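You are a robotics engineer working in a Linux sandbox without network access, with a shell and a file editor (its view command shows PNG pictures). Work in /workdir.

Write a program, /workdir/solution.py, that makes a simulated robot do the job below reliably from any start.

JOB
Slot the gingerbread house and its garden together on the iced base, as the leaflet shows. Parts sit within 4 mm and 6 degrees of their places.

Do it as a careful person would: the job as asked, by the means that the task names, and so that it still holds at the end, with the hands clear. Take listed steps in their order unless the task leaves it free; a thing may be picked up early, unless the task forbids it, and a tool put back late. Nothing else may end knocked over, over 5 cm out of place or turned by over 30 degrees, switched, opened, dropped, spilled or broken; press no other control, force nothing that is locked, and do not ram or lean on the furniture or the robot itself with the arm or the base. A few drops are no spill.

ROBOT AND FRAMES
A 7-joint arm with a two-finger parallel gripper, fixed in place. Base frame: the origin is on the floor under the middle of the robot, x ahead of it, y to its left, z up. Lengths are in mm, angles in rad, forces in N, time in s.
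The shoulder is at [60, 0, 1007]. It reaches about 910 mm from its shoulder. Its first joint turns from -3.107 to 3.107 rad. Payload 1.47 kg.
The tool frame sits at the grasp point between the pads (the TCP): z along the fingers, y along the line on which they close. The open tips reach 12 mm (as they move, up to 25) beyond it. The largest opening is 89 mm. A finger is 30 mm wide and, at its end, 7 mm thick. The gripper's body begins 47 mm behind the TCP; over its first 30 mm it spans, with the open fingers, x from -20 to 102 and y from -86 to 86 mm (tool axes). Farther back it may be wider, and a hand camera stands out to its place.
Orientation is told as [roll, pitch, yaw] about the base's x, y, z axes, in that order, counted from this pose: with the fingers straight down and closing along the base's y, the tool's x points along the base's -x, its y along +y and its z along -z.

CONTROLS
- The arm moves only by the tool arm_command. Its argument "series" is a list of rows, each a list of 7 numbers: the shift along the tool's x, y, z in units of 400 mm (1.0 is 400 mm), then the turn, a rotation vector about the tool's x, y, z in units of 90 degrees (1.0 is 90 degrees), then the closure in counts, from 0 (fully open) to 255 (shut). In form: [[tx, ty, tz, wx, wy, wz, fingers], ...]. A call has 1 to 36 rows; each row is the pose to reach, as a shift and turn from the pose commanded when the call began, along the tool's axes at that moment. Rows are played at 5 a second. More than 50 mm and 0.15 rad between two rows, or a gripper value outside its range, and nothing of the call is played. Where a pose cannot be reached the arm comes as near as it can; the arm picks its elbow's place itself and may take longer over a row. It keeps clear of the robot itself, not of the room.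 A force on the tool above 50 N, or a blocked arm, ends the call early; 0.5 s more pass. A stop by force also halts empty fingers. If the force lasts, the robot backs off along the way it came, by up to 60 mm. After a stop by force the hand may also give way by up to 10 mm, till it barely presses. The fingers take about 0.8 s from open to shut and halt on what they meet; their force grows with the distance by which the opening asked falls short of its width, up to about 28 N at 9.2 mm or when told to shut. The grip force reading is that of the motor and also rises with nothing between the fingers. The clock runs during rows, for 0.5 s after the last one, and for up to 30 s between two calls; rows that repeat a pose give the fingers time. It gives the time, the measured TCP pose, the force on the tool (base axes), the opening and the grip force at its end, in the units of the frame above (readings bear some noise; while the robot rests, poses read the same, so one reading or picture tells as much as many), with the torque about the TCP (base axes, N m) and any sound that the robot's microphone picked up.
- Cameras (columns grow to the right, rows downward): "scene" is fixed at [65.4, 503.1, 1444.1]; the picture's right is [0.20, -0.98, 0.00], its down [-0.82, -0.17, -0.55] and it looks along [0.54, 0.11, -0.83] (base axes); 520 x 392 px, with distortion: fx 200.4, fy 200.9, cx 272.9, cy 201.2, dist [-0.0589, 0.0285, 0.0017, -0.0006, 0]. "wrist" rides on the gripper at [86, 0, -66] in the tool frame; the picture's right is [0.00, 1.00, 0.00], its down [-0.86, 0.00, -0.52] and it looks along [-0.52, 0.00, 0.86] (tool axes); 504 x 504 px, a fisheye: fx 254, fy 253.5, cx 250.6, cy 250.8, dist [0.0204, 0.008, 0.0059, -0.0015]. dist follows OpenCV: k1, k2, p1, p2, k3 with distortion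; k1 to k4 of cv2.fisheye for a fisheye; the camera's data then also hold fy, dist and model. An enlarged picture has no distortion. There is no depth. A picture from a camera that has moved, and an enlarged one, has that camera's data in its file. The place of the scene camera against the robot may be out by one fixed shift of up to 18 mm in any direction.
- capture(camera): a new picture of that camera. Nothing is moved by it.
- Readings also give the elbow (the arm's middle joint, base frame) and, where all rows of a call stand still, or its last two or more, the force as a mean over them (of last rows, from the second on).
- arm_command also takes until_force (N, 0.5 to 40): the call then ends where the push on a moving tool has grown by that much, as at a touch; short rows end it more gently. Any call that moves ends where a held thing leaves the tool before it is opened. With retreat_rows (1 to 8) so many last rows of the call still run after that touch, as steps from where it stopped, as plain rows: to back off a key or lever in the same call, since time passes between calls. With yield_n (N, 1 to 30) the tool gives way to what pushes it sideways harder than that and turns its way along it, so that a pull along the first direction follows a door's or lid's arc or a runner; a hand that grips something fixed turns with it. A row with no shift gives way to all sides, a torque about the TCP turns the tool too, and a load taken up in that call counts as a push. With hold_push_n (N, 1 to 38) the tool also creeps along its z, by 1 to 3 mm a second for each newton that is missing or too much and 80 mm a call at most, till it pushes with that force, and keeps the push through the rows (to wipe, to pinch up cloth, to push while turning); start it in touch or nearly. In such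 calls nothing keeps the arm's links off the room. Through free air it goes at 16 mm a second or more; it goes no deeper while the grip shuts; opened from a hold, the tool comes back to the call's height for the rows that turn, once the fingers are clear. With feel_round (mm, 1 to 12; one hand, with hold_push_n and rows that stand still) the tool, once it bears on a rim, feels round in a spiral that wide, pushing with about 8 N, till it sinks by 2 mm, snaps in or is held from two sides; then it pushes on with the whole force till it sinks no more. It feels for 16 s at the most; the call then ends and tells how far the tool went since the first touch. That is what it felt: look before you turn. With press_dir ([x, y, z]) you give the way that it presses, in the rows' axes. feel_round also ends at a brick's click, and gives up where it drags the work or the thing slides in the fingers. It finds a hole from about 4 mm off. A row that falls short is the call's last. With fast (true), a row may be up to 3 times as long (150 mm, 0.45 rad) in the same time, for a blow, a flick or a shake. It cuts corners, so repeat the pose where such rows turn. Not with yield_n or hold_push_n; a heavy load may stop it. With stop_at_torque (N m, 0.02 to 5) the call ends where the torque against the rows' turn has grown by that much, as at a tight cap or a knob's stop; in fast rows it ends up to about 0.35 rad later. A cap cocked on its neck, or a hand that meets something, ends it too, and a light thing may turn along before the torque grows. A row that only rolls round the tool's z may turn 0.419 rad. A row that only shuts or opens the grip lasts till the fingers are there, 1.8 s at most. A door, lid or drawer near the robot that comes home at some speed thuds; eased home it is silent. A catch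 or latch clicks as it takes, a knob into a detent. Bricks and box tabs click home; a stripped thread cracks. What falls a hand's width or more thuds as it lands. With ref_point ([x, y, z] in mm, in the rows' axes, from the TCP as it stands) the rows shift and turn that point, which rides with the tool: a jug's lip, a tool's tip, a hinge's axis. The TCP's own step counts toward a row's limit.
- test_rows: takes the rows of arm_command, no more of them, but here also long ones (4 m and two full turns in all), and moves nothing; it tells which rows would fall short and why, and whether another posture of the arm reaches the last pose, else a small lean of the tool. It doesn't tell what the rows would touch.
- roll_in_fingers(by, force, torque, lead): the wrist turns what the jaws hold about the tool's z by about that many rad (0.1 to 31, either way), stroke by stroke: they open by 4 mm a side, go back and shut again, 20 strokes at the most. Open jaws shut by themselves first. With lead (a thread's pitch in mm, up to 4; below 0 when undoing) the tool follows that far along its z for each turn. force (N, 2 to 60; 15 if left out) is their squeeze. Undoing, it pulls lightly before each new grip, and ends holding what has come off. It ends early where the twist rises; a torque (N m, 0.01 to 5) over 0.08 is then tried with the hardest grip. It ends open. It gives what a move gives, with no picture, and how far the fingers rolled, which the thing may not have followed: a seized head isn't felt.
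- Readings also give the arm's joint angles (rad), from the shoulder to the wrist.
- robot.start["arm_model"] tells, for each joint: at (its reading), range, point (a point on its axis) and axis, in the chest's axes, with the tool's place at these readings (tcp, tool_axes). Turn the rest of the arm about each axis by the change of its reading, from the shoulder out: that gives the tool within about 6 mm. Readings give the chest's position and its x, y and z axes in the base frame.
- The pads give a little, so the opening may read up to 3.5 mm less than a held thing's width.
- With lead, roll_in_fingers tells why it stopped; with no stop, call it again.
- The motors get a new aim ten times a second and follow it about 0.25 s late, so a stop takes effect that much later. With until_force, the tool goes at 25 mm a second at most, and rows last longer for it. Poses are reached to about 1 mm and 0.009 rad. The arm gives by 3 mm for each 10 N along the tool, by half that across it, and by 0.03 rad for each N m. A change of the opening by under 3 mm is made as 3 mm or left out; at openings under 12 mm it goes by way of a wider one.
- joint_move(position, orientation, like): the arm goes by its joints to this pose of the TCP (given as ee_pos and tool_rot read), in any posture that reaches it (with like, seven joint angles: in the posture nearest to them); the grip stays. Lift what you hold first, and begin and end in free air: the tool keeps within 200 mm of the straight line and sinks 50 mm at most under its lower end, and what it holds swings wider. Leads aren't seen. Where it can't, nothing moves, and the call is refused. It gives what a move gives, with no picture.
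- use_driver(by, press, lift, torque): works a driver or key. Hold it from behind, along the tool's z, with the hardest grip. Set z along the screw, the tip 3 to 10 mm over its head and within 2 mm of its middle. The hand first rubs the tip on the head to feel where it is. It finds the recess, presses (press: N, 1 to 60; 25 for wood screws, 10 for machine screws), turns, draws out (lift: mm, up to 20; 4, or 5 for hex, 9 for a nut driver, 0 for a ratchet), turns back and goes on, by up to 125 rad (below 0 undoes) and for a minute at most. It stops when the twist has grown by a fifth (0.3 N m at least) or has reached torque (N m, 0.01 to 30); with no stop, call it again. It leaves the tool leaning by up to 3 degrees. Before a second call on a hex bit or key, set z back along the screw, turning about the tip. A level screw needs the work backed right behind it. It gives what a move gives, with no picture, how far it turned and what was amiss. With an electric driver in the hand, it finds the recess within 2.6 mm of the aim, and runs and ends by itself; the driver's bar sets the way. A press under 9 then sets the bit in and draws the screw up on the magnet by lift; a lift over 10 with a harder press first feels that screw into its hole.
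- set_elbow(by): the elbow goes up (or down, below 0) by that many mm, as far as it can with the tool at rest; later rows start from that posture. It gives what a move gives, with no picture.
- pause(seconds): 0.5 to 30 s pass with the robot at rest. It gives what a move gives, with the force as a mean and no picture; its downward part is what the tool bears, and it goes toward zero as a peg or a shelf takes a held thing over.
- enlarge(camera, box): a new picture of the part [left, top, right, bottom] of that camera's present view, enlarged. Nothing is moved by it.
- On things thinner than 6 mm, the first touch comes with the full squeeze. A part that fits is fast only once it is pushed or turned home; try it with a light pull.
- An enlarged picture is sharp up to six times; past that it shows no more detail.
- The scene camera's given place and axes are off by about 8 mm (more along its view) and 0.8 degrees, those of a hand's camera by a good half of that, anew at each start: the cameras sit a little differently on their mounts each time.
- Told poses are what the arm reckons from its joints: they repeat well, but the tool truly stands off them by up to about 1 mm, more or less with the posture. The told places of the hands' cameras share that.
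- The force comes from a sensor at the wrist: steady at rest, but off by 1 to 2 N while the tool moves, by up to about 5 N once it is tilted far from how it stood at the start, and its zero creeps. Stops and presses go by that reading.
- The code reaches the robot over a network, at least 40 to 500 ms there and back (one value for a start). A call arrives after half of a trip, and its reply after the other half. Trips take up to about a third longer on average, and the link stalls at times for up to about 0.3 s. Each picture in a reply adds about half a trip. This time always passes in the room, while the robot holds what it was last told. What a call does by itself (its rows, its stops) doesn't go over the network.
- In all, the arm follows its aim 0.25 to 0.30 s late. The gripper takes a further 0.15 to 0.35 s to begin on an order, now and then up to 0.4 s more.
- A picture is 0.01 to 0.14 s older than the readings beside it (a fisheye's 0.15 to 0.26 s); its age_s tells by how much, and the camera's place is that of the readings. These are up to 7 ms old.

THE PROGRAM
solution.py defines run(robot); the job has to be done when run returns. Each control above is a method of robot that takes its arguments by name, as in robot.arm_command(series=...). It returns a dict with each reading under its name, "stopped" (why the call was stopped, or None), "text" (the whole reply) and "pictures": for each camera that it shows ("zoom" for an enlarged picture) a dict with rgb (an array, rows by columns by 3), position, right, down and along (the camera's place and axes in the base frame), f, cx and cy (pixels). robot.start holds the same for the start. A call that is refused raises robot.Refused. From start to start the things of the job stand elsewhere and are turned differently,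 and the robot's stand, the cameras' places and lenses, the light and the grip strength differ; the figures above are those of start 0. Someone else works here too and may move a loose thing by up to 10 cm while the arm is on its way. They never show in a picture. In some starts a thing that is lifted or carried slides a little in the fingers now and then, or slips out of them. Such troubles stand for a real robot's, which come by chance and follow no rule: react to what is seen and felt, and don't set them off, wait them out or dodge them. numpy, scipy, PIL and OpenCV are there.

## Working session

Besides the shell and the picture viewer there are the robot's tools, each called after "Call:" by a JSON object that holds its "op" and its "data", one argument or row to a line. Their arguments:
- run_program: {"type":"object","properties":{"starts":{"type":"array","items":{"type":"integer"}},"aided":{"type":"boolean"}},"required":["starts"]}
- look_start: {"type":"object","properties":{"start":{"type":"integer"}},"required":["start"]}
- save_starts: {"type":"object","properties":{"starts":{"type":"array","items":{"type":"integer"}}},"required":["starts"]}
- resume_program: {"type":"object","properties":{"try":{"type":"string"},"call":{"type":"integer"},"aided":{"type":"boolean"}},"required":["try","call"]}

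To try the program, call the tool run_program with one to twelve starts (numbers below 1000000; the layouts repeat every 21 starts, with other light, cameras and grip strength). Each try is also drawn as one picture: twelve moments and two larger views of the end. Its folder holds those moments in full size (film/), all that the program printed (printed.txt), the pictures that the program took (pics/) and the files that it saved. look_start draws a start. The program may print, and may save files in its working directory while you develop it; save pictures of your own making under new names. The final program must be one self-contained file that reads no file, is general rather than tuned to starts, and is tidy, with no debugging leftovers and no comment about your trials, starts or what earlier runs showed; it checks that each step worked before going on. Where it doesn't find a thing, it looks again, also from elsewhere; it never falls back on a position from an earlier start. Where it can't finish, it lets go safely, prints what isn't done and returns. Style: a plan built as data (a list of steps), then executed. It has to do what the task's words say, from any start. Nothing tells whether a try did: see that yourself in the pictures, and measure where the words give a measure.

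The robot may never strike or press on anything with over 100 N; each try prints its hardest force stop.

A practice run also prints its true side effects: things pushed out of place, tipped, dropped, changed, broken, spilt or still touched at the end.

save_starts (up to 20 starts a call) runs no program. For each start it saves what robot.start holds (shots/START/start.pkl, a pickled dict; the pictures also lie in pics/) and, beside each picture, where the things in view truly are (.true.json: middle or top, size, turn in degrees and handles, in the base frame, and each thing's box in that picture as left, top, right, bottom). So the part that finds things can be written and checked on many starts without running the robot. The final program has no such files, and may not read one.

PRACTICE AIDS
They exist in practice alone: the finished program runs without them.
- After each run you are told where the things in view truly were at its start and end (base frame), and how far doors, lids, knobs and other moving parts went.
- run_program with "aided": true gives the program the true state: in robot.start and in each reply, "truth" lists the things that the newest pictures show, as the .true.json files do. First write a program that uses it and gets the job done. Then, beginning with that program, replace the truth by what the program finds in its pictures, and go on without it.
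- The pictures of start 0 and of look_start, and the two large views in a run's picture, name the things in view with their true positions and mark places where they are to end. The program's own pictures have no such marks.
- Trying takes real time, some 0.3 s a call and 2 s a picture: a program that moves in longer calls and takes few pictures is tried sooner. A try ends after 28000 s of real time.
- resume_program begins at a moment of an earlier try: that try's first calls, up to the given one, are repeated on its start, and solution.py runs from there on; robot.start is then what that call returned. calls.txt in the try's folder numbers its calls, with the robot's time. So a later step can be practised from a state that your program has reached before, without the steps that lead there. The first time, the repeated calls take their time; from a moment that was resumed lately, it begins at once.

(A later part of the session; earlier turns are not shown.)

```bash
cd /workdir && sed -n 1,270p src/70_scene.py
```

```text
# ---------------------------------------------------------------------------------------------
# Looking, and getting about
# ---------------------------------------------------------------------------------------------

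class Eyes:
    """Takes the pictures."""

    def __init__(self, robot, arm):
        self.robot, self.arm, self.wide = robot, arm, robot.start["pictures"]
        self.told_mount = inverse(arm.pose) @ told_pose(self.wide["wrist"])
        self.cameras = {"wrist": Camera(self.told_mount), "scene": Camera(np.eye(4))}
        for name, camera in self.cameras.items():
            camera.gains = grey_gains(self.wide[name]["rgb"])

    def view(self, name, picture):
        carrier = Frame(self.arm.pose if name == "wrist" else told_pose(picture))
        shape = hand(round(self.arm.opening))[name == "scene"]
        return View(picture, self.cameras[name], carrier, Body("hand", shape, self.arm.pose))

    def look(self, name, points=None):
        """A view from that camera, enlarged round the points where they are in sight."""
        wide = self.view(name, self.wide[name])
        places = np.zeros((0, 2)) if points is None else wide.project(points)
        places = places[wide.shows(places, 0)]
        if len(places):
            size = int(np.clip(np.ptp(places, axis=0).max(), 84, 300))
            corner = np.clip((places.min(0) + places.max(0) - size) / 2, 0, (wide.width - size, wide.height - size))
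            left, top = corner.astype(int).tolist()
            picture = self.robot.enlarge(camera=name, box=[left, top, left + size, top + size])["pictures"]["zoom"]
        else:
            picture = self.robot.capture(camera=name)["pictures"][name]
        if name == "wrist":
            self.arm.sighted(told_pose(picture) @ inverse(self.told_mount))
        return self.view(name, picture)


def around(body, margin):
    """The corners of a box round the body."""
    return carry(body.pose, list(product(*zip(body.shape.low - margin, body.shape.high + margin))))


def side_in_sight(part, lenses, bodies):
    """How much of a part's side can be seen from each of the lenses' places."""
    points = carry(part.pose, part.shape.points[::len(part.shape.points) // 24 + 1])
    sights = unit(lenses[:, None] - points)
    rays = points[:, None] + sights[:, :, None] * np.arange(5, 125, 5)[:, None]
    size = part.shape.high - part.shape.low
    seen = np.abs(sights @ part.pose[:3, :2]) @ unit(size[1::-1])
    for body in bodies:
        if body is not part and body.shape.distance(carry(inverse(body.pose), points), 90).min() < 90:
            seen *= body.shape.distance(carry(inverse(body.pose), rays), 1).min(-1) > 0
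    return seen.mean(1)


class Mover:
    """Takes the hand, and what it holds, from place to place without touching anything."""

    ROOM = 16.0
    LENS = np.array([86.0, 0.0, -66.0])
    UNSEEN = (Body("loose things", TABLE, shift(z=TABLE_HEIGHT + 52)),)

    def __init__(self, arm, bodies):
        self.arm, self.kinematics, self.bodies = arm, arm.kinematics, bodies

    def room(self, poses, cap=ROOM, also=()):
        arm, poses = self.arm, np.reshape(poses, (-1, 4, 4))
        others = [body for body in self.bodies if not body.rides_on(arm.tool)] + list(also)
        moving = [(hand(round(arm.opening))[1], np.eye(4))]
        moving += [(body.shape, inverse(arm.pose) @ body.pose) for body in self.bodies if body.rides_on(arm.tool)]
        return np.min([clearance(shape, poses @ T, others, cap) for shape, T in moving], 0)

    def passable(self, poses, room):
        steps = np.array(steps_through(poses, 12, 0.08))
        return self.kinematics.strain(steps).max() < np.inf and self.room(steps, room + 0.1).min() >= room

    def ways_out(self, T):
        """Poses in free air to which a straight move leads from the pose, with their distances."""
        room = min(6, self.room(T)[0]) - 1
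        for lift, pull in product((0, 35, 70, 110, 160, 230), (0, 60, 140)):
            way = shift(*(lift * Z - pull * self.kinematics.outward(T[:3, 3]))) @ T
            if self.kinematics.strain(way) < np.inf and self.room(way, also=self.UNSEEN)[0] >= self.ROOM:
                if lift + pull == 0 or self.kinematics.stretch(T) > 640 or self.passable([T, way], room):
                    yield lift + 1.5 * pull, way

    def route(self, goal):
        arm = self.arm
        (posture,), (awkward,) = self.kinematics.postures(goal)
        if awkward == np.inf:
            raise Trouble("a pose is out of reach")
        windings, (distance, angle) = arm.windings(goal, posture), apart(arm.pose, goal)
        if distance < 130 and angle < 0.5 and not windings:
            if self.passable([arm.pose, goal], min(6, *self.room([arm.pose, goal])) - 1.5):
                return [goal]
        pairs = product(self.ways_out(arm.pose), self.ways_out(goal))
        for (_, out), (_, back) in sorted(pairs, key=lambda pair: pair[0][0] + pair[1][0]):
            sweep = arm.sweep(out, back, windings)
            if self.passable(sweep, self.ROOM - 1):
                return sweep + [goal]
        raise Trouble("no way is free")

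    def travel(self, goal):
        arm = self.arm
        for attempt in range(3):
            if attempt == 2 or (arm.is_tangled() and (attempt or apart(arm.pose, goal)[0] > 130)):
                self.untangle()
            if self.kinematics.swivel(arm.joints) > 0.35:
                arm.raise_elbow()
            if arm.follow(self.route(goal)):
                return
            if arm.stopped:
                break
        raise Trouble("the arm didn't get through")

    def untangle(self):
        """Goes high up, and there by the joints into the usual posture."""
        arm = self.arm
        outward = self.kinematics.outward(arm.pose[:3, 3])
        high = self.kinematics.points[1] * (1, 1, 0) + 400 * outward + (TABLE_HEIGHT + 400) * Z
        ways = [way for _, way in sorted(self.ways_out(arm.pose), key=lambda way: way[0])]
        arm.follow(ways[:1] + [pose(arm.pose[:3, :3], high)])
        if arm.pose[2, 3] > TABLE_HEIGHT + 270:
            T = shift(*high) @ tool_turn(bearing(outward))
            arm.jump(T, self.kinematics.postures(T)[0][0])

    def vantages(self, point, distances, part=None):
        """Goes to one pose after another from which the hand camera sees the point, each from a new side.

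        With a part, it prefers poses that show the part's side.
        """
        outward, used = bearing(self.kinematics.outward(point)), []
        leans = [(0, 0), (40, 0), (55, 0)] + [(25, towards) for towards in range(0, 360, 60)]
        turns = np.array([tool_turn(outward + yaw * DEG, lean * DEG, outward + towards * DEG)
                          for yaw in range(-140, 141, 35) for lean, towards in leans])
        sights = unit([(-0.18, 0, 1)] + ([(-0.3, -0.8, 1), (-0.3, 0.8, 1)] if part else []))

        def angles(A, B):
            return np.arccos(np.clip((np.einsum("kij,ij->k", A[:, :3, :3], B[:3, :3]) - 1) / 2, -1, 1))

        for distance in distances:
            poses = np.concatenate([shift(*point) @ turns @ shift(*-self.LENS - distance * sight) for sight in sights])
            lenses = carry_many(poses, self.LENS[None])[:, 0]
            costs = self.kinematics.postures(poses)[1] + 0.5 * leaning(poses) + 0.3 * angles(poses, self.arm.pose)
            for T, lens in used:
                costs += 2 * ramp(-angles(poses, T), -1.6, 0) + 3 * ramp(unit(lenses - point) @ unit(lens - point), 0.8, 1)
            if part:
                costs -= 7 * side_in_sight(part, lenses, self.bodies)
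            costs[self.room(poses, 30) < 30] = np.inf
            for k in np.argsort(costs)[:min(6, np.isfinite(costs).sum())]:
                try:
                    self.travel(poses[k])
                except Trouble:
                    continue
                used.append((poses[k], lenses[k]))
                yield
                break

    def overview(self, heading, lean):
        """Goes high up, to look over the table in that direction."""
        shoulder = self.kinematics.points[1] * (1, 1, 0)
        T = shift(*shoulder) @ turn(Z, heading) @ shift(330 + 160 * lean, 0, TABLE_HEIGHT + 370) @ tool_turn(0, lean)
        if self.arm.pose[2, 3] < TABLE_HEIGHT + 340:
            with suppress(Trouble):
                return self.travel(T)
        if not self.arm.jump(T, self.kinematics.postures(T)[0][0]):
            self.travel(T)


# ---------------------------------------------------------------------------------------------
# Keeping track of where things are
# ---------------------------------------------------------------------------------------------

# Each board's shape, its marks while nothing has been taken from it, and those that last.
BOARDS = {"base": (BASE, BASE_MARKS, BASE_MARKS), "rack": (RACK, FULL_RACK_MARKS, RACK_MARKS),
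          "tray": (TRAY, FULL_TRAY_MARKS, TRAY_MARKS)}
ON_TABLE = freedom((5, 5, 0.03), (0.03, 0.03, 1.5))
JUST_MEASURED = freedom((1.5, 1.5, 0.03), (0.03, 0.03, 0.4))
UNDER_HAND = freedom((5, 5, 1), (0.15, 0.15, 1.5))
UPSETS = (np.eye(4), rocked(X, 11), rocked(X, -11), shift(z=DEPTH), rocked(Y, 7), rocked(Y, -7))


class Scene:
    """Finds the things on the table and measures them."""

    def __init__(self, eyes, mover):
        self.eyes, self.mover, self.bodies = eyes, mover, mover.bodies
        self.table = Body("table", TABLE, shift(z=TABLE_HEIGHT))
        self.boards = {name: Body(name, shape, np.eye(4)) for name, (shape, *_) in BOARDS.items()}
        self.base, self.leaflet = self.boards["base"], Body("leaflet", LEAFLET, np.eye(4))
        self.parts = [Part(step, step.stock, self.boards[step.board]) if step.board else Part(step, np.eye(4))
                      for step in PLAN]
        self.bodies.append(self.table)
        self.surveyed = False

    def load(self, board):
        return [board] + [part for part in self.parts if part.parent is board]

    def know(self, *bodies):
        self.bodies += [body for body in bodies if body not in self.bodies]

    def forget(self, body):
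        self.bodies[:] = [other for other in self.bodies if other is not body]

    def fit(self, views, bodies, free, reach, priors=None):
        """A fit in which boards lie level on the table, and the fixed camera may be a little off."""
        level = {board: spot(*board.position[:2], self.table.position[2] - board.shape.low[2], bearing(board.pose[:, 0]))
                 for board in self.boards.values() if board in free}
        fixed = self.eyes.cameras["scene"]
        if any(view.camera is fixed for view in views):
            free = {fixed: freedom(1.5, 0.02)} | free
        return Fit(views, bodies, free, self.bodies, reach, level | (priors or {}))

    def look_over(self, turns, lean=25):
        """Wide views of the table from high up, round the direction of the base."""
        heading, views = bearing(self.mover.kinematics.outward(self.base.position)), []
        for angle in turns:
            with suppress(Trouble):
                self.mover.overview(np.clip(heading + angle * DEG, -2, 2), lean * DEG)
            views.append(self.eyes.look("wrist"))
        return views

    def survey(self):
        """Finds the boards and the leaflet, and calibrates both cameras on them."""
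        eyes, height = self.eyes, self.table.position[2]
        first = [eyes.view(name, picture) for name, picture in eyes.wide.items()]
        self.base.local = max((vote([view], BASE_MARKS, height) for view in first), key=lambda found: found[0])[1]
        views = self.look_over((0,), 50) + self.look_over((40, 0, -40))
        for board in self.boards.values():
            self.guess_board(board, views)
            self.know(*self.load(board))
        self.leaflet.local = vote(views, LEAFLET_MARKS, height, 100, 6)[1]
        if clearance(LEAFLET, self.leaflet.pose, self.boards.values(), 5)[0] > -5:
            self.know(self.leaflet)
        for board in self.boards.values():
            self.find_board(board, self.calibrate if board is self.base else self.measure_board)
        self.calibrate_fixed_camera()
        self.surveyed = True
        return views

    def guess_board(self, board, views):
        _, at_first, lasting = BOARDS[board.name]
        pattern, near = (lasting, board.pose) if self.surveyed else (at_first, None)
        board.local = vote(views, pattern, self.table.position[2], near=near)[1] @ shift(z=BOARD)

    def find_board(self, board, measure):
        """Measures a board where it should be; if it isn't there, looks for it, farther round each time."""
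        last = board.local
        for turns in ((), (0, 40, -40), (80, 20, -20, -80), (120, 60, -60, -120)):
            if turns:
                self.guess_board(board, self.look_over(turns))
            if measure(board):
                return
            board.local = last
        raise Trouble(f"the {board.name} isn't to be seen")

    def calibrate(self, base):
        """Measures the base from several sides, and with it the hand camera's mount and colour cast."""
        camera, views, fit = self.eyes.cameras["wrist"], [], None
        for _ in self.mover.vantages(base.position, (320, 220, 220, 220)):
            views.append(self.eyes.look("wrist", around(base, 10)))
            if len(views) == 1:
                self.balance(views[0])
                if self.fit(views, [base], {base: freedom(10, (0.5, 0.5, 3))}, 14).support(base)[1] < 0.5:
                    return False
        if len(views) > 2:
            fit = self.fit(views, [base], {base: freedom(10, (0.05, 0.05, 3)), camera: freedom(5, 0.6)}, 10,
                           {camera: self.eyes.told_mount})
            self.table.local = shift(z=base.position[2] + BASE.low[2])
        return fit is not None and fit.support(base)[1] > 0.6

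    def balance(self, view):
```

```bash
cd /workdir && sed -n 271,520p src/70_scene.py
```

```text
        """Sets a camera's gains so that the icing on the base is white."""
        cells = np.array(list(product(range(-120, 121, 4), range(-100, 101, 4), [0])))
        places = view.project(carry(self.base.pose, cells))
        columns, rows = places[view.shows(places)].astype(int).T
        if len(rows) > 200:
            view.camera.gains = grey_gains(view.picture["rgb"][rows, columns])
            view.balance()

    def calibrate_fixed_camera(self):
        camera = self.eyes.cameras["scene"]
        views = [self.eyes.look("scene", around(board, 25)) for board in self.boards.values()]
        self.balance(views[0])
        for view in views:
            view.balance()
        seen, guessed = vote(views[:1], BASE_MARKS, self.table.position[2])
        offset = self.base.position - guessed[:3, 3] - BOARD * Z
        if seen > 0.5 and np.linalg.norm(offset) < 50:
            camera.local = shift(*(offset @ views[0].pose[:3, :3]))
        bodies = [body for board in self.boards.values() for body in self.load(board)]
        self.fit(views, bodies, {camera: freedom(15, 1)}, 14, {camera: np.eye(4)})

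    def measure_board(self, board):
        """Measures a board and what stands on it from above. Tells whether it is there."""
        for _ in self.mover.vantages(carry(board.pose, board.shape.centre), (320, 260)):
            view = self.eyes.look("wrist", around(board, 20))
            fit = self.fit([view], self.load(board), {board: freedom((10, 10, 1.5), (0.15, 0.15, 3))}, 16)
            found, shares = np.array([fit.support(body) for body in self.load(board)]).T
            if (found[0] > 80 and shares[0] > 0.65) or found.sum() > 0.5 * (found / (shares + 1e-9)).sum() + 20:
                return True
        return False

    def misfits(self, board):
        """The parts on a board that a look from above doesn't show as they should be."""
        for _ in self.mover.vantages(carry(board.pose, board.shape.centre), (300,)):
            fit = self.fit([self.eyes.look("wrist", around(board, 20))], self.load(board), {board: ON_TABLE}, 8)
            return [part for part in self.load(board)[1:] if fit.support(part)[1] < 0.5]
        return []

    def measure(self, part, closely):
        """Measures a part where it should be, or from afar its board. Tells whether it is there."""
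        board = part.parent
        view = self.eyes.look("wrist", around(part, 90 if board and not closely else 30))
        if not board:
            part.put(part.pose, Frame(shift(*part.middle)))
            fit = self.fit([view], [part], {part.parent: ON_TABLE}, 6 if closely else 10)
        elif closely:
            fit = self.fit([view], self.load(board), {part: part.kind.play, board: JUST_MEASURED}, 3.5)
        else:
            fit = self.fit([view], self.load(board), {board: ON_TABLE}, 10)
        found = fit.finds(part) or (board and not closely and fit.finds(board))
        if not found:
            fit.undo()
        part.put(part.pose, board)
        return found

    def measure_held(self, part, place, wary):
        """Measures how the part lies in the fingers, and the board under it. Tells whether the board is there.

        The hand camera judges heights poorly. So the part is taken to sit as deep in the fingers as it
        did, unless a wary look with both cameras shows plainly that it has slid.
        """
        board, goal, hold = place.parent, Body("", part.shape, place.goal()), part.parent
        near = [body for body in self.load(board)[1:] if np.linalg.norm(body.position - goal.position) < 110]
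        view = self.eyes.look("wrist", np.r_[around(part, 8), around(goal, 20)])

        def fitted(views, slid, reach):
            free = {board: UNDER_HAND, hold: hold.play(slid)} | {body: freedom(0.5, 0.3) for body in near}
            fit = self.fit(views, [board, part] + near, free, reach, {hold: hold.likeliest()})
            found = any(fit.finds(body) for body in [board] + near)
            fit.undo(near if found else free)
            return fit, found

        if wary and hold.flat:
            fit, _ = fitted([view, self.eyes.look("scene", around(goal, 70))], True, 8)
            slip = between(fit.before[hold], hold.local)
            if not (fit.finds(part) and (hold.felt or slip[2] < -4 or abs(slip[4]) > 2.3 * DEG)):
                hold.local = fit.before[hold]
        fit, found = fitted([view], False, 5)
        if part.kind is CANES and hold.flat:
            self.count_stripes(view, part, fit.before[hold])
        hold.measured |= found
        return found

    def count_stripes(self, view, cane, before):
        """Finds the tilt of a held cane. Its stripes look alike, so the fit starts from several."""
        hold, results = cane.parent, []
        start = before @ shift(y=between(before, hold.local)[1])
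        for angle in (0, 3, -3, 6, -6):
            hold.local = start @ turn(Y, angle * DEG)
            fit = self.fit([view], [cane], {hold: freedom((1.5, 0.05, 0.02), (0.15, 3, 0.15))}, 2.5, {hold: start})
            results.append((fit.support(cane)[0] * (1 - 0.01 * abs(angle)), hold.local))
        hold.local = max(results, key=lambda result: result[0])[1]

    def examine(self, part, from_here=False):
        """Measures a part from two sides. Tells whether it is about where it should be."""
        points, board = around(part, 25), part.parent
        views = [self.eyes.look("wrist", points)] if from_here else []
        for _ in self.mover.vantages(points.mean(0), [200] * (2 - len(views)), part):
            views.append(self.eyes.look("wrist", points))
        free = {part: part.kind.misfit if board else freedom(3, 5)}
        if board:
            free |= {board: ON_TABLE} | {view.carrier: freedom(0.5, 0.12) for view in views}
        believed, best, found = part.local, 0.0, {}
        for k, upset in enumerate(UPSETS):
            part.local = believed @ upset
            fit = self.fit(views, self.load(board) if board else [part], free, 6)
            share = fit.support(part)[1] - 0.15 * (k > 0)
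            if fit.finds(part) and share > max(best, 0.4):
                best, found = share, {frame: frame.local for frame in free}
            fit.undo()
            if best > 0.65:
                break
        for frame, local in ({part: believed} | found).items():
            frame.local = local
        if not found:
            return False
        if not board:
            self.lay_level(part)
        if part.kind is SNOWMEN:
            self.find_nose(part, views)
        return True

    def relief(self):
        """The height of the table, or of a board, in each cell of the map."""
        height = self.table.position[2]
        return np.max([np.where(board.shape.distance(carry(inverse(board.pose), plane(height + 4))) < 0,
                                board.position[2], height) for board in self.boards.values()], 0)

    def lay_level(self, part):
        """Takes a part that is seen all but at rest on the table or on a board to lie just so."""
        up, middle = part.level_side(), part.middle
        if up is not None:
            T = stood(part.shape, turn(np.cross(up, Z), 1) @ pose(part.pose[:3, :3]))
            ground = [self.table] + list(self.boards.values())
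            for floor in [body.position[2] for body in ground]:
                there = shift(*middle[:2], floor) @ T
                if abs(carry(there, part.shape.centre)[2] - middle[2]) < 3:
                    if abs(clearance(part.shape, there, ground, 1)[0]) < 0.5:
                        return part.put(there)

    def find(self, part, views=()):
        """Searches for a part that isn't where it should be. Tells whether it is found."""
        self.forget(part)
        tried = []
        for point in self.hunches(part, views):
            if sum(np.linalg.norm(point - other) < 30 for other in tried) < 2:
                tried.append(point)
                if self.identify(part, point):
                    return True
        return False

    def hunches(self, part, views):
        """Where to look for a part: wherever something stands out, and on the boards.

        With no views to start from, the part was seen before, and the search spreads from there.
        """
        height, last = self.table.position[2] + 28, None if views else part.middle[:2]
        if not views:
            yield np.r_[last, height]
        for turns in ((0, 40, -40), (20, -20, -65, 65), (0, 45, 90, -45, -90)):
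            points = list(self.oddities(views or self.look_over(turns), height)[:4])
            points += [np.r_[carry(board.pose, board.shape.centre)[:2], height] for board in self.boards.values()]
            yield from points if last is None else sorted(points, key=lambda point: np.linalg.norm(point[:2] - last))
            views = ()

    def oddities(self, views, height):
        """Points within reach where the views show something unknown on the table, the plainest first."""
        known, cells = [body for body in self.bodies if body is not self.table], plane(height)
        busy, seen = sum(corners_and_curves(view, view.cover(known + [view.hand], 4) | view.cover(
            [body for body in known if body is self.leaflet], 20), height) for view in views)
        reach = np.linalg.norm((cells - self.mover.kinematics.points[1])[..., :2], axis=-1)
        score = busy / (seen + 1) * (reach > 250) * (reach < 950)
        for body in known:
            if body.parent is None:
                margin = 28 if body is self.leaflet else 8
                score *= body.shape.distance(carry(inverse(body.pose), cells - 18 * Z), 30) > margin
        peaks = (score == maximum_filter(score, 19)) & (score > 0.03)
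        return cells[peaks][np.argsort(-score[peaks])]

    def identify(self, part, point):
        """Looks from several sides whether the part is near the point, and measures how it lies.

        Where something like it shows, but not how it lies, it looks again, at that thing's side.
        """
        views = []
        for count in (3, 2, 2):
            box, vantages = point + np.c_[rectangle(230, 230), np.zeros(4)], self.mover.vantages(
                point, [240] * count, part if views else None)
            views = views[-2:] + [self.eyes.look("wrist", box) for _ in vantages]
            likely, fits = self.recognise(part, point, views) if len(views) > 1 else (False, False)
            if fits:
                self.know(part)
                if part.kind is SNOWMEN:
                    self.find_nose(part, views)
                if self.examine(part):
                    return True
                self.forget(part)
            if not (likely or fits):
                return False
            point = part.middle
        return False

    def recognise(self, part, point, views):
        """Tells whether the views show something like the part, and whether its outline fits; if so, puts it there."""
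        known = [body for body in self.bodies if body is not self.table]
        ghost, middle = Body(part.name, part.shape, np.eye(4)), shift(*part.shape.centre)

        def tried(T):
            ghost.put(T, Frame(T @ middle))
            fit = Fit(views, [ghost], {ghost.parent: freedom(4, 6)}, self.bodies + [ghost], 4)
            found, share = fit.support(ghost)
            gap = clearance(part.shape, ghost.pose, self.bodies, 10)[0]
            adrift = max(ramp(gap, 2.5, 8), ramp(-gap, 2, 4))
            found *= all(np.mean(body.shape.distance(carry(inverse(body.pose) @ ghost.pose, part.shape.points)) < 1) < 0.6
                         for body in known if isinstance(body, Part))
            return found * share ** 2 * (1 - 0.8 * adrift), found > 30 and share > 0.55, ghost.pose

        def best(results):
            return max(results, key=lambda result: result[0])

        sheets = [Sheet(view, part.shape, point, known) for view in views]
        poses = np.array(likely_poses(sheets, part.kind, point, self.relief()) + [part.pose])
        agreement = sum(sheet.agreement(poses) for sheet in sheets)
        first = best(map(tried, poses))
        alike = first[2] @ part.kind.lookalikes
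        alike = alike[np.argsort(-sum(sheet.agreement(alike) for sheet in sheets))[:24]]
        _, fits, T = best([first, *map(tried, alike)])
        likely = agreement.max() > 0.3
        if fits or likely:
            part.put(T if fits else poses[agreement.argmax()])
        return likely, fits

    def find_nose(self, snowman, views):
        """Turns the snowman about his axis to where the views show his nose. Tells whether they do."""
        angles, nose = np.arange(0, 360, 1.5) * DEG, np.array([(0, -y, 38) for y in (12.2, 13.2, 14.2)])
        points = carry_many(snowman.pose @ np.array([turn(Z, angle) for angle in angles]), nose)
        score = np.zeros(len(angles))
        for view in views:
            depth, _ = view.trace(points[:, 1], [Body("", Shape(*SNOWMAN.solids[:-1]), snowman.pose)])
            clear = depth > np.linalg.norm(points[:, 1] - view.pose[:3, 3], axis=1)
            score += clear * likeness(ORANGE, view.sample(view.project(points))).mean(1)
        score = gaussian_filter1d(score, 2.5, mode="wrap")
        if score.max() > 0.25:
            snowman.local = snowman.local @ turn(Z, angles[score.argmax()])
        return score.max() > 0.25
```

```bash
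cd /workdir && cat src/75_insert.py src/80_build.py
```

```text
# ---------------------------------------------------------------------------------------------
# Setting a part in by sight and touch
# ---------------------------------------------------------------------------------------------

class Guess:
    """The odds of where an opening truly is, counted from where it is seen to be."""

    CELL = 0.1
    GRID = np.stack(np.meshgrid(*[np.arange(-50, 51) * CELL] * 2, indexing="ij"), -1)

    def __init__(self, window, across, doubt):
        """The sight is surer across the pads than along them."""
        self.window = window
        distance = np.hypot(self.GRID @ across / 0.7, self.GRID @ (across[1], -across[0]) / 1.1) / doubt
        self.odds = (1 + distance ** 2 / 4) ** -3

    def best(self):
        chance = uniform_filter(self.odds, 2 * np.round(self.window / self.CELL) + 1, mode="constant")
        chance = gaussian_filter(chance, 0.3 / self.CELL, mode="constant")
        return self.GRID[np.unravel_index(chance.argmax(), chance.shape)]

    def rule_out(self, offset, widening, far_end, push):
        """Takes in that the part met something at the offset.

        far_end holds the log odds that its +x end did, and push is the sideways force on it.
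        """
        miss = offset - self.GRID
        along, across = np.moveaxis(expit((self.window + widening - np.abs(miss)) / 0.15), -1, 0)
        self.odds *= 0.05 + 0.5 * (1 - across) + across * (1 - along) * expit(far_end * np.sign(miss[..., 0]))
        self.odds *= expit(-2 * ramp(np.linalg.norm(push), 0.6, 1.6) * (miss @ unit(push)))
        self.odds /= self.odds.sum()


class Insertion:
    """Brings the held part over a place, lines it up by sight and lowers it by touch.

    Levels are heights over the place. The last rim that the part has to pass is sharp, so there it
    goes down step by step: at rest the wrist feels a touch too light to turn the part in the fingers.
    By then the part has sunk by about the give.
    """

    TOUCH, PRESS, STEP, GIVE = 1.3, 3.0, 1.2, 0.9

    def __init__(self, scene, part):
        self.scene, self.arm, self.part, self.hold = scene, scene.mover.arm, part, part.parent
        self.place, self.doubt = self.hold.place, 1 if self.hold.origin.parent else 1.5
        self.interlocks = self.place.entry > 2 * DEPTH
        self.rim = DEPTH if self.interlocks else self.place.entry

    def over(self, level, offset=(0, 0)):
        """The tool's pose that has the part at that level and offset."""
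        return self.place.goal(offset, level) @ inverse(self.part.pose) @ self.arm.pose

    def error(self):
        return between(self.place.pose, self.part.pose @ inverse(self.place.stance))

    def level(self):
        return self.error()[2]

    def check_grip(self):
        if not self.arm.holds:
            raise Trouble(f"the {self.part.name} slipped out")

    def look(self, wary=False):
        """Measures the part and the base. Tells whether the part seems to have slid in the fingers."""
        self.check_grip()
        before = self.hold.local
        if not self.scene.measure_held(self.part, self.place, wary):
            raise Trouble("the base isn't where it was")
        slip = between(before, self.hold.local)
        return abs(slip[2]) > 2.5 or abs(slip[4]) > 3 * DEG

    def line_up(self, level, offset):
        for _ in range(3):
            if np.linalg.norm(self.error()[3:]) > 0.3 * DEG:
                self.arm.settle(self.over(level, offset), self.place.pose[:3, 2])

    def lower(self, level, offset, step):
        way = [self.over(self.level() - 1, offset), self.over(level, offset)]
        return self.arm.follow(way, step=step, until_force=self.PRESS)

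    def lift(self, level):
        self.arm.follow([shift(*(level - self.level()) * self.place.pose[:3, 2]) @ self.arm.pose], step=2.5)

    def load(self, rest):
        """The force and the torque on the tool since it read so, in the place's axes."""
        return (self.arm.wrench - rest) @ self.place.pose[:3, :3]

    def feel_down(self, top, bottom, offset):
        """Steps down till the part bears on something. Tells whether it does."""
        rest = self.arm.wrench
        return any(not self.arm.send([self.over(level, offset)] * 3) or self.load(rest)[0, 2] > self.TOUCH
                   for level in np.arange(top, bottom, -self.STEP))

    def probe(self, offset):
        """Lowers the part at the offset till it meets something. Returns the load then."""
        rest = self.arm.wrench
        if self.level() > self.rim + 9:
            if self.interlocks and self.level() > self.place.entry:
                self.line_up(self.place.entry + 5, offset)
            if not self.lower(self.rim + 5, offset, 1.8):
                return self.load(rest)
            self.look()
        self.line_up(self.rim + 4.5, offset)
        rest = self.arm.wrench
        if not self.feel_down(self.rim + 2 * self.STEP, self.rim - 4, offset):
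            self.lower(-2.5, offset, 0.9)
        return self.load(rest)

    def sound(self, top):
        """Touches the base beside the opening, till sight and touch agree on how far the part reaches down.

        Tells whether they differed.
        """
        beside = (0, 5)
        for attempt in range(3):
            self.lift(top)
            self.arm.follow([self.over(top, beside)], step=2.5, swing=0.03)
            self.feel_down(top - self.STEP, self.rim - 12, beside)
            self.check_grip()
            early, top = self.level() - self.rim + self.GIVE, self.rim + 8
            if abs(early) < 2:
                self.lift(self.rim + 4.5)
                return attempt > 0
            self.hold.let_out(early)
            self.lift(top)
            self.look(wary=True)
        return True

    def far_end(self, force, torque):
        """The log odds that the foot of the part was met at its +x end, and not at the other."""
        points, goal = carry(self.place.stance, self.part.shape.points), self.place.pose
        half = points[points[:, 2] < 1, 0].max() * (self.rim == DEPTH)
        x, _, z = carry(inverse(goal), self.arm.pose[:3, 3]) - self.error()[:3]
        spot_x = x + (-z * force[0] - torque[1]) / max(force[2], self.TOUCH)
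        return np.clip(2 * half * spot_x / 30 ** 2, -2.5, 2.5)

    def first_guess(self):
        return Guess(self.place.window, unit(self.hold.pose[:3, 1] @ self.place.pose[:3, :2]), self.doubt)

    def may_let_go(self, attempt):
        """Tells whether the part is in, or at least so far between its fellows that it can't fall."""
        early = self.level() - self.rim
        if self.interlocks:
            return early < (3 if attempt > 1 else -2.5)
        return early < (-4.8 if self.rim else 14)

    def run(self):
        """Tells whether the part went in."""
        entry, in_slot = self.place.entry, self.place.entry == DEPTH
        self.scene.mover.travel(self.over(entry + 18))
        if self.place.parent is None:
            self.lower(0.8, (0, 0), 1.2)
            return True
        if self.look(wary=True) and in_slot:
            self.sound(self.rim + 14)
        elif apart(self.arm.pose, self.over(entry + 14))[0] > 6:
            self.arm.follow([self.over(entry + 16)], step=4)
        guess = self.first_guess()
        for attempt in range(6 if self.hold.lay_level else 14):
            force, torque = self.probe(guess.best())
            self.check_grip()
            if self.may_let_go(attempt):
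                return True
            early = self.level() - self.rim + self.GIVE
            guess.rule_out(self.error()[:2], 1.2 * (early > 15), self.far_end(force, torque), force[:2])
            if self.interlocks and 2.5 < early < 14:
                self.hold.let_out(early)
                guess = self.first_guess()
            elif in_slot and (abs(early) > 2 or attempt % 5 == 1) and self.sound(self.level() + DEPTH + 3):
                guess = self.first_guess()
            self.lift(max(self.level(), self.rim) + 4.5)
            if self.look(wary=attempt % 2 or self.hold.felt) and in_slot:
                self.sound(self.rim + 9)
        return False


# ---------------------------------------------------------------------------------------------
# Doing the steps
# ---------------------------------------------------------------------------------------------

class Builder:
    """Carries out the plan.

    The arm goes on for about the overrun before a drop is felt.
    """

    ROUNDS, OVERRUN, TOLERANCE = 16, 70.0, np.array([4, 6 * DEG])

    def __init__(self, robot):
        self.arm = Arm(robot)
        self.kinematics = self.arm.kinematics
        self.mover = Mover(self.arm, [])
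        self.scene = Scene(Eyes(robot, self.arm), self.mover)
        self.planner, self.base = Planner(self.scene), self.scene.base

    def prepare(self):
        self.arm.fingers(gap_for(THICK))
        views = self.scene.survey()
        for part in self.scene.parts:
            if part.step.board is None:
                self.scene.find(part, views)
        with suppress(Trouble):
            self.draw_rack_near()

    def draw_rack_near(self):
        """Pulls the rack round a little by one of its parts, if its far parts are hard to reach."""
        rack, kinematics = self.scene.boards["rack"], self.kinematics
        load = self.scene.load(rack)
        others = [body for body in self.scene.bodies if body not in load and body is not self.scene.table]
        far = [part for part in load[1:] if part.kind in (WALLS, GABLES)]
        middle = shift(*RACK.centre)

        def moved(x, y, degrees):
            return rack.pose @ middle @ spot(x, y, 0, degrees * DEG) @ inverse(middle)

        def effort(x, y, degrees):
            total = 3 * any((x, y, degrees)) + np.hypot(x, y) / 30 + abs(degrees) / 15
            for part in far:
                grips, widths, costs = grips_of(part.kind)
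                usual = (grips[:, 2, 2] < -0.7) & (widths == THICK)
                poses = moved(x, y, degrees) @ part.local @ grips[usual]
                total += np.min(costs[usual] + 2 * leaning(poses) + 2 * kinematics.strain(shift(z=25) @ poses))
            return total

        shifts = [(0, 0)] + [tuple(point) for radius in (20, 38) for point in circle(radius, 0, 0, 7, np.pi, 2 * np.pi)]
        moves = sorted(((*point, degrees) for point in shifts for degrees in range(-21, 22, 7)),
                       key=lambda move: effort(*move))
        for move in moves[:moves.index((0, 0, 0))]:
            way = steps_through([rack.pose, moved(*move)], 8, 0.05)
            if clearance(RACK, way, others, 7).min() >= min(6, clearance(RACK, rack.pose, others, 7)[0] - 1):
                return self.drag(rack, way[-1])

    def drag(self, board, goal):
        """Slides a board over the table by a part that stands in it."""
        for handle in [part for part in self.scene.load(board)[1:] if part.kind is FENCES]:
            transfer = self.planner.best(handle, [Place(handle.pose, board, 0)])
            if transfer:
                grip = self.grasp(handle, transfer).grip
                way = steps_through([board.pose, goal], 2, 0.01)
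                self.arm.follow([T @ handle.local @ grip for T in way], step=3, swing=0.02, until_force=25)
                board.local = self.arm.pose @ inverse(handle.local @ grip)
                self.let_go(transfer.width)
                return self.scene.find_board(board, self.scene.measure_board)

    def grasp(self, part, transfer):
        """Looks at the part on the way to it, and closes the fingers on it. Returns the transfer as gripped."""
        arm = self.arm
        arm.fingers(gap_for(transfer.width))
        for back, closely in ((2.5 * STANDOFF, False), (STANDOFF, True)):
            T = part.pose @ transfer.grip @ shift(z=-back)
            if self.kinematics.postures(T)[1][0] == np.inf or self.mover.room(T)[0] < 3:
                T = part.pose @ transfer.grip @ shift(z=-STANDOFF)
            self.mover.travel(T)
            if not self.scene.measure(part, closely):
                raise Trouble(f"the {part.name} isn't where it was")
        T = part.pose @ transfer.grip
        if not arm.follow([T @ shift(z=4 - STANDOFF), T], step=4.5, until_force=4.5) and apart(arm.pose, T)[0] > 2.5:
            self.let_go(transfer.width)
            raise Trouble(f"the fingers met something at the {part.name}")
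        lean = np.arctan2(*part.pose[2, 1:3])
        if part.parent and transfer.width < 10 and DEG < abs(lean) < 12 * DEG:
            part.local = part.local @ shift(z=5) @ turn(X, -lean) @ shift(z=-5)
            arm.follow([part.pose @ transfer.grip], step=3, swing=0.04, until_force=4.5)
        off = between(part.pose @ transfer.grip, arm.pose) * (1, 0, 1, 0, 1, 0)
        arm.fingers(transfer.width - part.kind.squeeze)
        if not (arm.holds and -3.6 < arm.opening - transfer.width < 2.5):
            self.let_go(transfer.width)
            raise Trouble(f"the fingers missed the {part.name}")
        return transfer._replace(grip=transfer.grip @ twist(off))

    def let_go(self, width):
        self.arm.fingers(gap_for(width))
        self.arm.follow([self.arm.aim @ shift(z=-STANDOFF)], step=10)

    def is_covered(self, part):
        others = [other for other in self.scene.parts if other is not part and other in self.scene.bodies]
        return part.parent is self.base and clearance(part.shape, shift(z=20) @ part.pose, others, 1)[0] < -2

    def way_up(self):
        """The move that frees a loose part once it is held: straight up, or aslant from under something."""
        def rubbing(way):
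            poses = [shift(*way * distance) @ self.arm.aim for distance in range(4, 37, 4)]
            return ramp(-self.mover.room(poses, 2), -1, 2).sum() - way[2] + self.kinematics.strain(poses[-1]) / 10

        return 30 * min([Z] + [unit((x, y, z)) for z in (6, 2, 0.8, 0.2) for x, y in circle(1, count=8)], key=rubbing)

    def pick(self, part):
        """Takes the part up."""
        arm, depth = self.arm, part.step.entry if part.parent is self.base else STOCK_DEPTH
        if self.is_covered(part):
            raise Trouble(f"something rests on the {part.name}")
        transfer = self.grasp(part, self.planner.next_transfer(part))
        origin = Place(part.pose, part.parent, depth)
        Hold(arm.tool, part, transfer, origin)
        if not arm.follow([shift(*((depth + 9) * Z if origin.parent else self.way_up())) @ arm.aim], step=4):
            raise Trouble(f"the {part.name} didn't come up")

    def sits(self, part):
        """Tells whether the part is in its place. At first it has to be well within the tolerance."""
        there = part in self.scene.bodies and not part.rides_on(self.arm.tool)
        return there and np.max(part.error(self.base) / self.TOLERANCE) < (0.75 if part.puts < 3 else 0.95)

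    def put(self, part):
        """Sets the held part where it is to go, lets go and looks at it."""
        hold = part.parent
        while not Insertion(self.scene, part).run():
            if not hold.lay_level:
                raise Trouble(f"the {part.name} won't go in")
            hold.place = Place(hold.origin.pose, None, 0)
        part.put(hold.place.goal() @ part.kind.settles if hold.place.parent else part.pose, self.base)
        if self.sits(part):
            part.puts += 1
        else:
            part.put(part.pose)
        self.let_go(hold.width)
        if not self.scene.examine(part, from_here=True):
            raise Trouble(f"the {part.name} isn't where it was put")
        if part.parent and not self.sits(part):
            self.scene.examine(part)

    def recover(self, part):
        """Finds out how things stand after a trouble."""
        arm, scene = self.arm, self.scene
        if part.rides_on(arm.tool):
            hold = part.parent
            if arm.holds:
                return scene.find_board(self.base, scene.measure_board)
            part.put(part.pose)
            scene.forget(part)
            back, on = ((place.goal() - part.pose)[:3, 3] * (1, 1, 0) for place in (hold.origin, hold.place))
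            if min(np.linalg.norm(back), np.linalg.norm(on)) < 15:
                place = hold.place if np.linalg.norm(on) < 15 else hold.origin
                part.put(place.goal(), place.parent)
                scene.know(part)
            else:
                part.put(shift(*unit(back) * min(np.linalg.norm(back), self.OVERRUN)) @ part.pose)
            self.let_go(hold.width)
        if part in scene.bodies and part.parent:
            scene.find_board(part.parent, scene.measure_board)
            if scene.examine(part):
                return
        scene.forget(part)

    def inspect(self, part):
        """Looks at a part once more. What differs from before has to be seen twice."""
        sat = self.sits(part)
        if not self.is_covered(part) and not (self.scene.examine(part) and self.sits(part) == sat):
            if not self.scene.examine(part):
                self.scene.forget(part)

    def search(self, part):
        """Finds a lost part, and checks the things that it may have struck."""
        if not self.scene.find(part):
            part.rounds += self.ROUNDS // 2
            return
        for board in self.scene.boards.values():
            if clearance(part.shape, part.pose, [board], 120)[0] < 120:
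                for other in self.scene.misfits(board):
                    self.inspect(other)

    def advance(self, part):
        """Does the next thing that brings the part nearer to its place."""
        try:
            if part not in self.scene.bodies:
                return self.search(part)
            if not part.rides_on(self.arm.tool):
                self.pick(part)
            self.put(part)
        except Trouble:
            with suppress(Trouble):
                self.recover(part)
        if self.sits(part):
            part.put(part.pose, self.base)

    def work_off(self):
        """Works on the first step that isn't done, till all are."""
        while undone := [part for part in self.scene.parts if not self.sits(part)]:
            part = max(undone, key=lambda part: part.rides_on(self.arm.tool))
            part.rounds += 1
            if part.rounds > self.ROUNDS:
                raise Trouble(f"the {part.name} can't be put in its place")
            self.advance(part)

    def build(self):
        self.prepare()
        self.work_off()
        for part in self.scene.parts:
            self.inspect(part)
        self.work_off()

    def withdraw(self):
        """Sets down what the hand may still hold, and takes the hand clear."""
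        arm, scene = self.arm, self.scene
        for part in [part for part in scene.parts if part.rides_on(arm.tool)]:
            hold = part.parent
            with suppress(Trouble):
                self.mover.travel(shift(z=hold.origin.entry + 15) @ hold.origin.pose @ inverse(part.pose) @ arm.pose)
            arm.follow([shift(z=scene.table.position[2] - arm.pose[2, 3]) @ arm.aim], step=4, until_force=3)
            part.put(part.pose)
            self.let_go(hold.width)
        with suppress(Trouble):
            self.mover.overview(np.clip(bearing(self.kinematics.outward(self.base.position)), -2, 2), 0)


def run(robot):
    builder = Builder(robot)
    try:
        builder.build()
    except (Trouble, robot.Refused) as trouble:
        print(f"Stopped: {trouble}.")
    left = [part.name for part in builder.scene.parts if not builder.sits(part)]
    with suppress(robot.Refused):
        builder.withdraw()
    print(f"Not in place: {', '.join(left)}." if left else "The house and its garden are built.")
```

Call:
{"op": "run_program", "data": {
  "starts": [0,1,3,4],
  "aided": true
}}

```text
start 0: the program ran to its end; ended at 2072 s after 922 calls; force stops 0; side effects: none; picture: runs/035_start0/film.png
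truly, at the start (base frame, mm): iced house base middle [436.0, 403.0, 750.0], turned -50.0 degrees; gingerbread side wall middle [181.0, 676.0, 780.0], turned -47.0 degrees; gingerbread gable middle [225.0, 717.0, 803.0], turned -47.0 degrees; dark tree half middle [114.0, 660.0, 782.0], turned -47.0 degrees; light tree half middle [205.0, 562.0, 787.0], turned -47.0 degrees; gingerbread fence middle [93.0, 595.0, 767.0], turned -47.0 degrees; gingerbread roof panel middle [646.0, 259.0, 772.0], turned -46.0 degrees; candy cane middle [550.0, 196.0, 782.0], turned -46.0 degrees; gingerbread side wall middle [271.0, 580.0, 780.0], turned -47.0 degrees; gingerbread gable middle [314.0, 621.0, 803.0], turned -47.0 degrees; dark tree half middle [159.0, 612.0, 782.0], turned -47.0 degrees; light tree half middle [250.0, 514.0, 787.0], turned -47.0 degrees; gingerbread fence middle [183.0, 498.0, 767.0], turned -47.0 degrees; gingerbread roof panel middle [736.0, 167.0, 772.0], turned -46.0 degrees; candy cane middle [592.0, 153.0, 782.0], turned -46.0 degrees; chocolate door middle [97.0, 509.0, 773.0], turned -47.0 degrees
truly, at the end (base frame, mm): iced house base middle [436.0, 403.0, 750.0], turned -50.0 degrees; gingerbread side wall middle [495.0, 394.0, 783.0], turned -140.0 degrees; gingerbread gable middle [436.0, 404.0, 806.0], turned -51.0 degrees; dark tree half middle [474.0, 302.0, 785.0], turned 130.0 degrees; light tree half middle [344.0, 459.0, 790.0], turned 39.0 degrees; gingerbread fence middle [413.0, 284.0, 770.0], turned 130.0 degrees; gingerbread roof panel middle [438.0, 462.0, 840.0], turned 129.0 degrees; candy cane middle [383.0, 391.0, 783.0], turned -5.0 degrees; gingerbread side wall middle [438.0, 464.0, 783.0], turned 40.0 degrees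; gingerbread gable middle [497.0, 454.0, 806.0], turned 129.0 degrees; dark tree half middle [344.0, 460.0, 785.0], turned -51.0 degrees; light tree half middle [474.0, 303.0, 790.0], turned 40.0 degrees; gingerbread fence middle [314.0, 403.0, 770.0], turned -50.0 degrees; gingerbread roof panel middle [494.0, 396.0, 840.0], turned -51.0 degrees; candy cane middle [420.0, 331.0, 784.0], turned -50.0 degrees; chocolate door middle [427.0, 396.0, 776.0], turned 130.0 degrees
FAILED left candy cane
Not in place: left candy cane.

start 1: the program ran to its end; ended at 1493 s after 755 calls; force stops 0; side effects: none; picture: runs/035_start1/film.png
truly, at the start (base frame, mm): iced house base middle [456.0, 467.0, 750.0], turned -39.0 degrees; gingerbread side wall middle [180.0, 752.0, 780.0], turned -38.0 degrees; gingerbread gable middle [216.0, 800.0, 803.0], turned -38.0 degrees; dark tree half middle [116.0, 725.0, 782.0], turned -38.0 degrees; light tree half middle [222.0, 644.0, 787.0], turned -38.0 degrees; gingerbread fence middle [106.0, 657.0, 767.0], turned -38.0 degrees; gingerbread roof panel middle [639.0, 290.0, 772.0], turned -43.0 degrees; candy cane middle [546.0, 221.0, 782.0], turned -43.0 degrees; gingerbread side wall middle [284.0, 672.0, 780.0], turned -38.0 degrees; gingerbread gable middle [321.0, 719.0, 803.0], turned -38.0 degrees; dark tree half middle [168.0, 685.0, 782.0], turned -38.0 degrees; light tree half middle [274.0, 603.0, 787.0], turned -38.0 degrees; gingerbread fence middle [211.0, 577.0, 767.0], turned -38.0 degrees; gingerbread roof panel middle [733.0, 203.0, 772.0], turned -43.0 degrees; candy cane middle [590.0, 181.0, 782.0], turned -43.0 degrees; chocolate door middle [125.0, 573.0, 773.0], turned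 -38.0 degrees
truly, at the end (base frame, mm): iced house base middle [432.0, 485.0, 750.0], turned -39.0 degrees; gingerbread side wall middle [493.0, 488.0, 783.0], turned -129.0 degrees; gingerbread gable middle [431.0, 487.0, 811.0], turned -40.0 degrees; dark tree half middle [489.0, 394.0, 785.0], turned 141.0 degrees; light tree half middle [332.0, 523.0, 790.0], turned 51.0 degrees; gingerbread fence middle [433.0, 364.0, 770.0], turned 141.0 degrees; gingerbread roof panel middle [639.0, 290.0, 772.0], turned -43.0 degrees; candy cane middle [361.0, 470.0, 784.0], turned 142.0 degrees; gingerbread side wall middle [424.0, 544.0, 783.0], turned -129.0 degrees; gingerbread gable middle [483.0, 547.0, 806.0], turned 140.0 degrees; dark tree half middle [332.0, 522.0, 785.0], turned -39.0 degrees; light tree half middle [489.0, 394.0, 790.0], turned 51.0 degrees; gingerbread fence middle [313.0, 462.0, 770.0], turned -39.0 degrees; gingerbread roof panel middle [733.0, 203.0, 772.0], turned -43.0 degrees; candy cane middle [430.0, 411.0, 784.0], turned -39.0 degrees; chocolate door middle [425.0, 476.0, 776.0], turned 141.0 degrees
FAILED front gable
Not in place: front gable, left roof panel, right roof panel, chimney.

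start 3: the program ran to its end; ended at 1342 s after 657 calls; force stops 0; side effects: none; picture: runs/035_start3/film.png
truly, at the start (base frame, mm): iced house base middle [429.0, 365.0, 750.0], turned -51.0 degrees; gingerbread side wall middle [227.0, 728.0, 780.0], turned -42.0 degrees; gingerbread gable middle [267.0, 773.0, 803.0], turned -42.0 degrees; dark tree half middle [162.0, 706.0, 782.0], turned -42.0 degrees; light tree half middle [261.0, 617.0, 787.0], turned -42.0 degrees; gingerbread fence middle [147.0, 639.0, 767.0], turned -42.0 degrees; gingerbread roof panel middle [668.0, 253.0, 772.0], turned -43.0 degrees; candy cane middle [575.0, 185.0, 782.0], turned -43.0 degrees; gingerbread side wall middle [325.0, 640.0, 780.0], turned -42.0 degrees; gingerbread gable middle [365.0, 684.0, 803.0], turned -42.0 degrees; dark tree half middle [211.0, 662.0, 782.0], turned -42.0 degrees; light tree half middle [310.0, 573.0, 787.0], turned -42.0 degrees; gingerbread fence middle [245.0, 551.0, 767.0], turned -42.0 degrees; gingerbread roof panel middle [762.0, 166.0, 772.0], turned -43.0 degrees; candy cane middle [619.0, 144.0, 782.0], turned -43.0 degrees; chocolate door middle [159.0, 554.0, 773.0], turned -42.0 degrees
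truly, at the end (base frame, mm): iced house base middle [429.0, 365.0, 750.0], turned -51.0 degrees; gingerbread side wall middle [488.0, 355.0, 783.0], turned 39.0 degrees; gingerbread gable middle [429.0, 365.0, 806.0], turned -52.0 degrees; dark tree half middle [466.0, 264.0, 785.0], turned 129.0 degrees; light tree half middle [337.0, 422.0, 790.0], turned 39.0 degrees; gingerbread fence middle [406.0, 245.0, 770.0], turned -51.0 degrees; gingerbread roof panel middle [433.0, 424.0, 840.0], turned 128.0 degrees; candy cane middle [355.0, 363.0, 784.0], turned 129.0 degrees; gingerbread side wall middle [432.0, 425.0, 783.0], turned 39.0 degrees; gingerbread gable middle [491.0, 415.0, 806.0], turned 129.0 degrees; dark tree half middle [338.0, 422.0, 785.0], turned -51.0 degrees; light tree half middle [466.0, 264.0, 790.0], turned 39.0 degrees; gingerbread fence middle [307.0, 367.0, 770.0], turned 128.0 degrees; gingerbread roof panel middle [487.0, 356.0, 840.0], turned 128.0 degrees; candy cane middle [412.0, 293.0, 784.0], turned -51.0 degrees; chocolate door middle [420.0, 357.0, 776.0], turned 129.0 degrees
The house and its garden are built.

start 4: the program ran to its end; ended at 1194 s after 610 calls; force stops 0; side effects: none; picture: runs/035_start4/film.png
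truly, at the start (base frame, mm): iced house base middle [526.0, 57.0, 750.0], turned -92.0 degrees; gingerbread side wall middle [665.0, 431.0, 780.0], turned -92.0 degrees; gingerbread gable middle [725.0, 430.0, 803.0], turned -92.0 degrees; dark tree half middle [606.0, 467.0, 782.0], turned -92.0 degrees; light tree half middle [603.0, 333.0, 787.0], turned -92.0 degrees; gingerbread fence middle [545.0, 434.0, 767.0], turned -92.0 degrees; gingerbread roof panel middle [588.0, -176.0, 772.0], turned -90.0 degrees; candy cane middle [475.0, -154.0, 782.0], turned -90.0 degrees; gingerbread side wall middle [662.0, 299.0, 780.0], turned -92.0 degrees; gingerbread gable middle [722.0, 298.0, 803.0], turned -92.0 degrees; dark tree half middle [605.0, 401.0, 782.0], turned -92.0 degrees; light tree half middle [601.0, 267.0, 787.0], turned -92.0 degrees; gingerbread fence middle [542.0, 303.0, 767.0], turned -92.0 degrees; gingerbread roof panel middle [588.0, -304.0, 772.0], turned -90.0 degrees; candy cane middle [475.0, -214.0, 782.0], turned -90.0 degrees; chocolate door middle [489.0, 370.0, 773.0], turned -92.0 degrees
truly, at the end (base frame, mm): iced house base middle [526.0, 57.0, 750.0], turned -92.0 degrees; gingerbread side wall middle [611.0, 418.0, 763.0], turned -98.0 degrees; gingerbread gable middle [698.0, 416.0, 803.0], turned -98.0 degrees; dark tree half middle [488.0, -44.0, 785.0], turned 88.0 degrees; light tree half middle [494.0, 160.0, 790.0], turned 178.0 degrees; gingerbread fence middle [430.0, -18.0, 770.0], turned 88.0 degrees; gingerbread roof panel middle [588.0, -176.0, 772.0], turned -90.0 degrees; candy cane middle [470.0, 104.0, 784.0], turned 89.0 degrees; gingerbread side wall middle [567.0, 101.0, 783.0], turned -2.0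 degrees; gingerbread gable middle [679.0, 286.0, 803.0], turned -98.0 degrees; dark tree half middle [494.0, 160.0, 785.0], turned 88.0 degrees; light tree half middle [488.0, -44.0, 790.0], turned -2.0 degrees; gingerbread fence middle [435.0, 137.0, 770.0], turned -92.0 degrees; gingerbread roof panel middle [588.0, -304.0, 772.0], turned -90.0 degrees; candy cane middle [468.0, 13.0, 784.0], turned -91.0 degrees; chocolate door middle [514.0, 57.0, 776.0], turned 88.0 degrees
FAILED right side wall
Not in place: right side wall, back gable, front gable, left roof panel, right roof panel, chimney.
```

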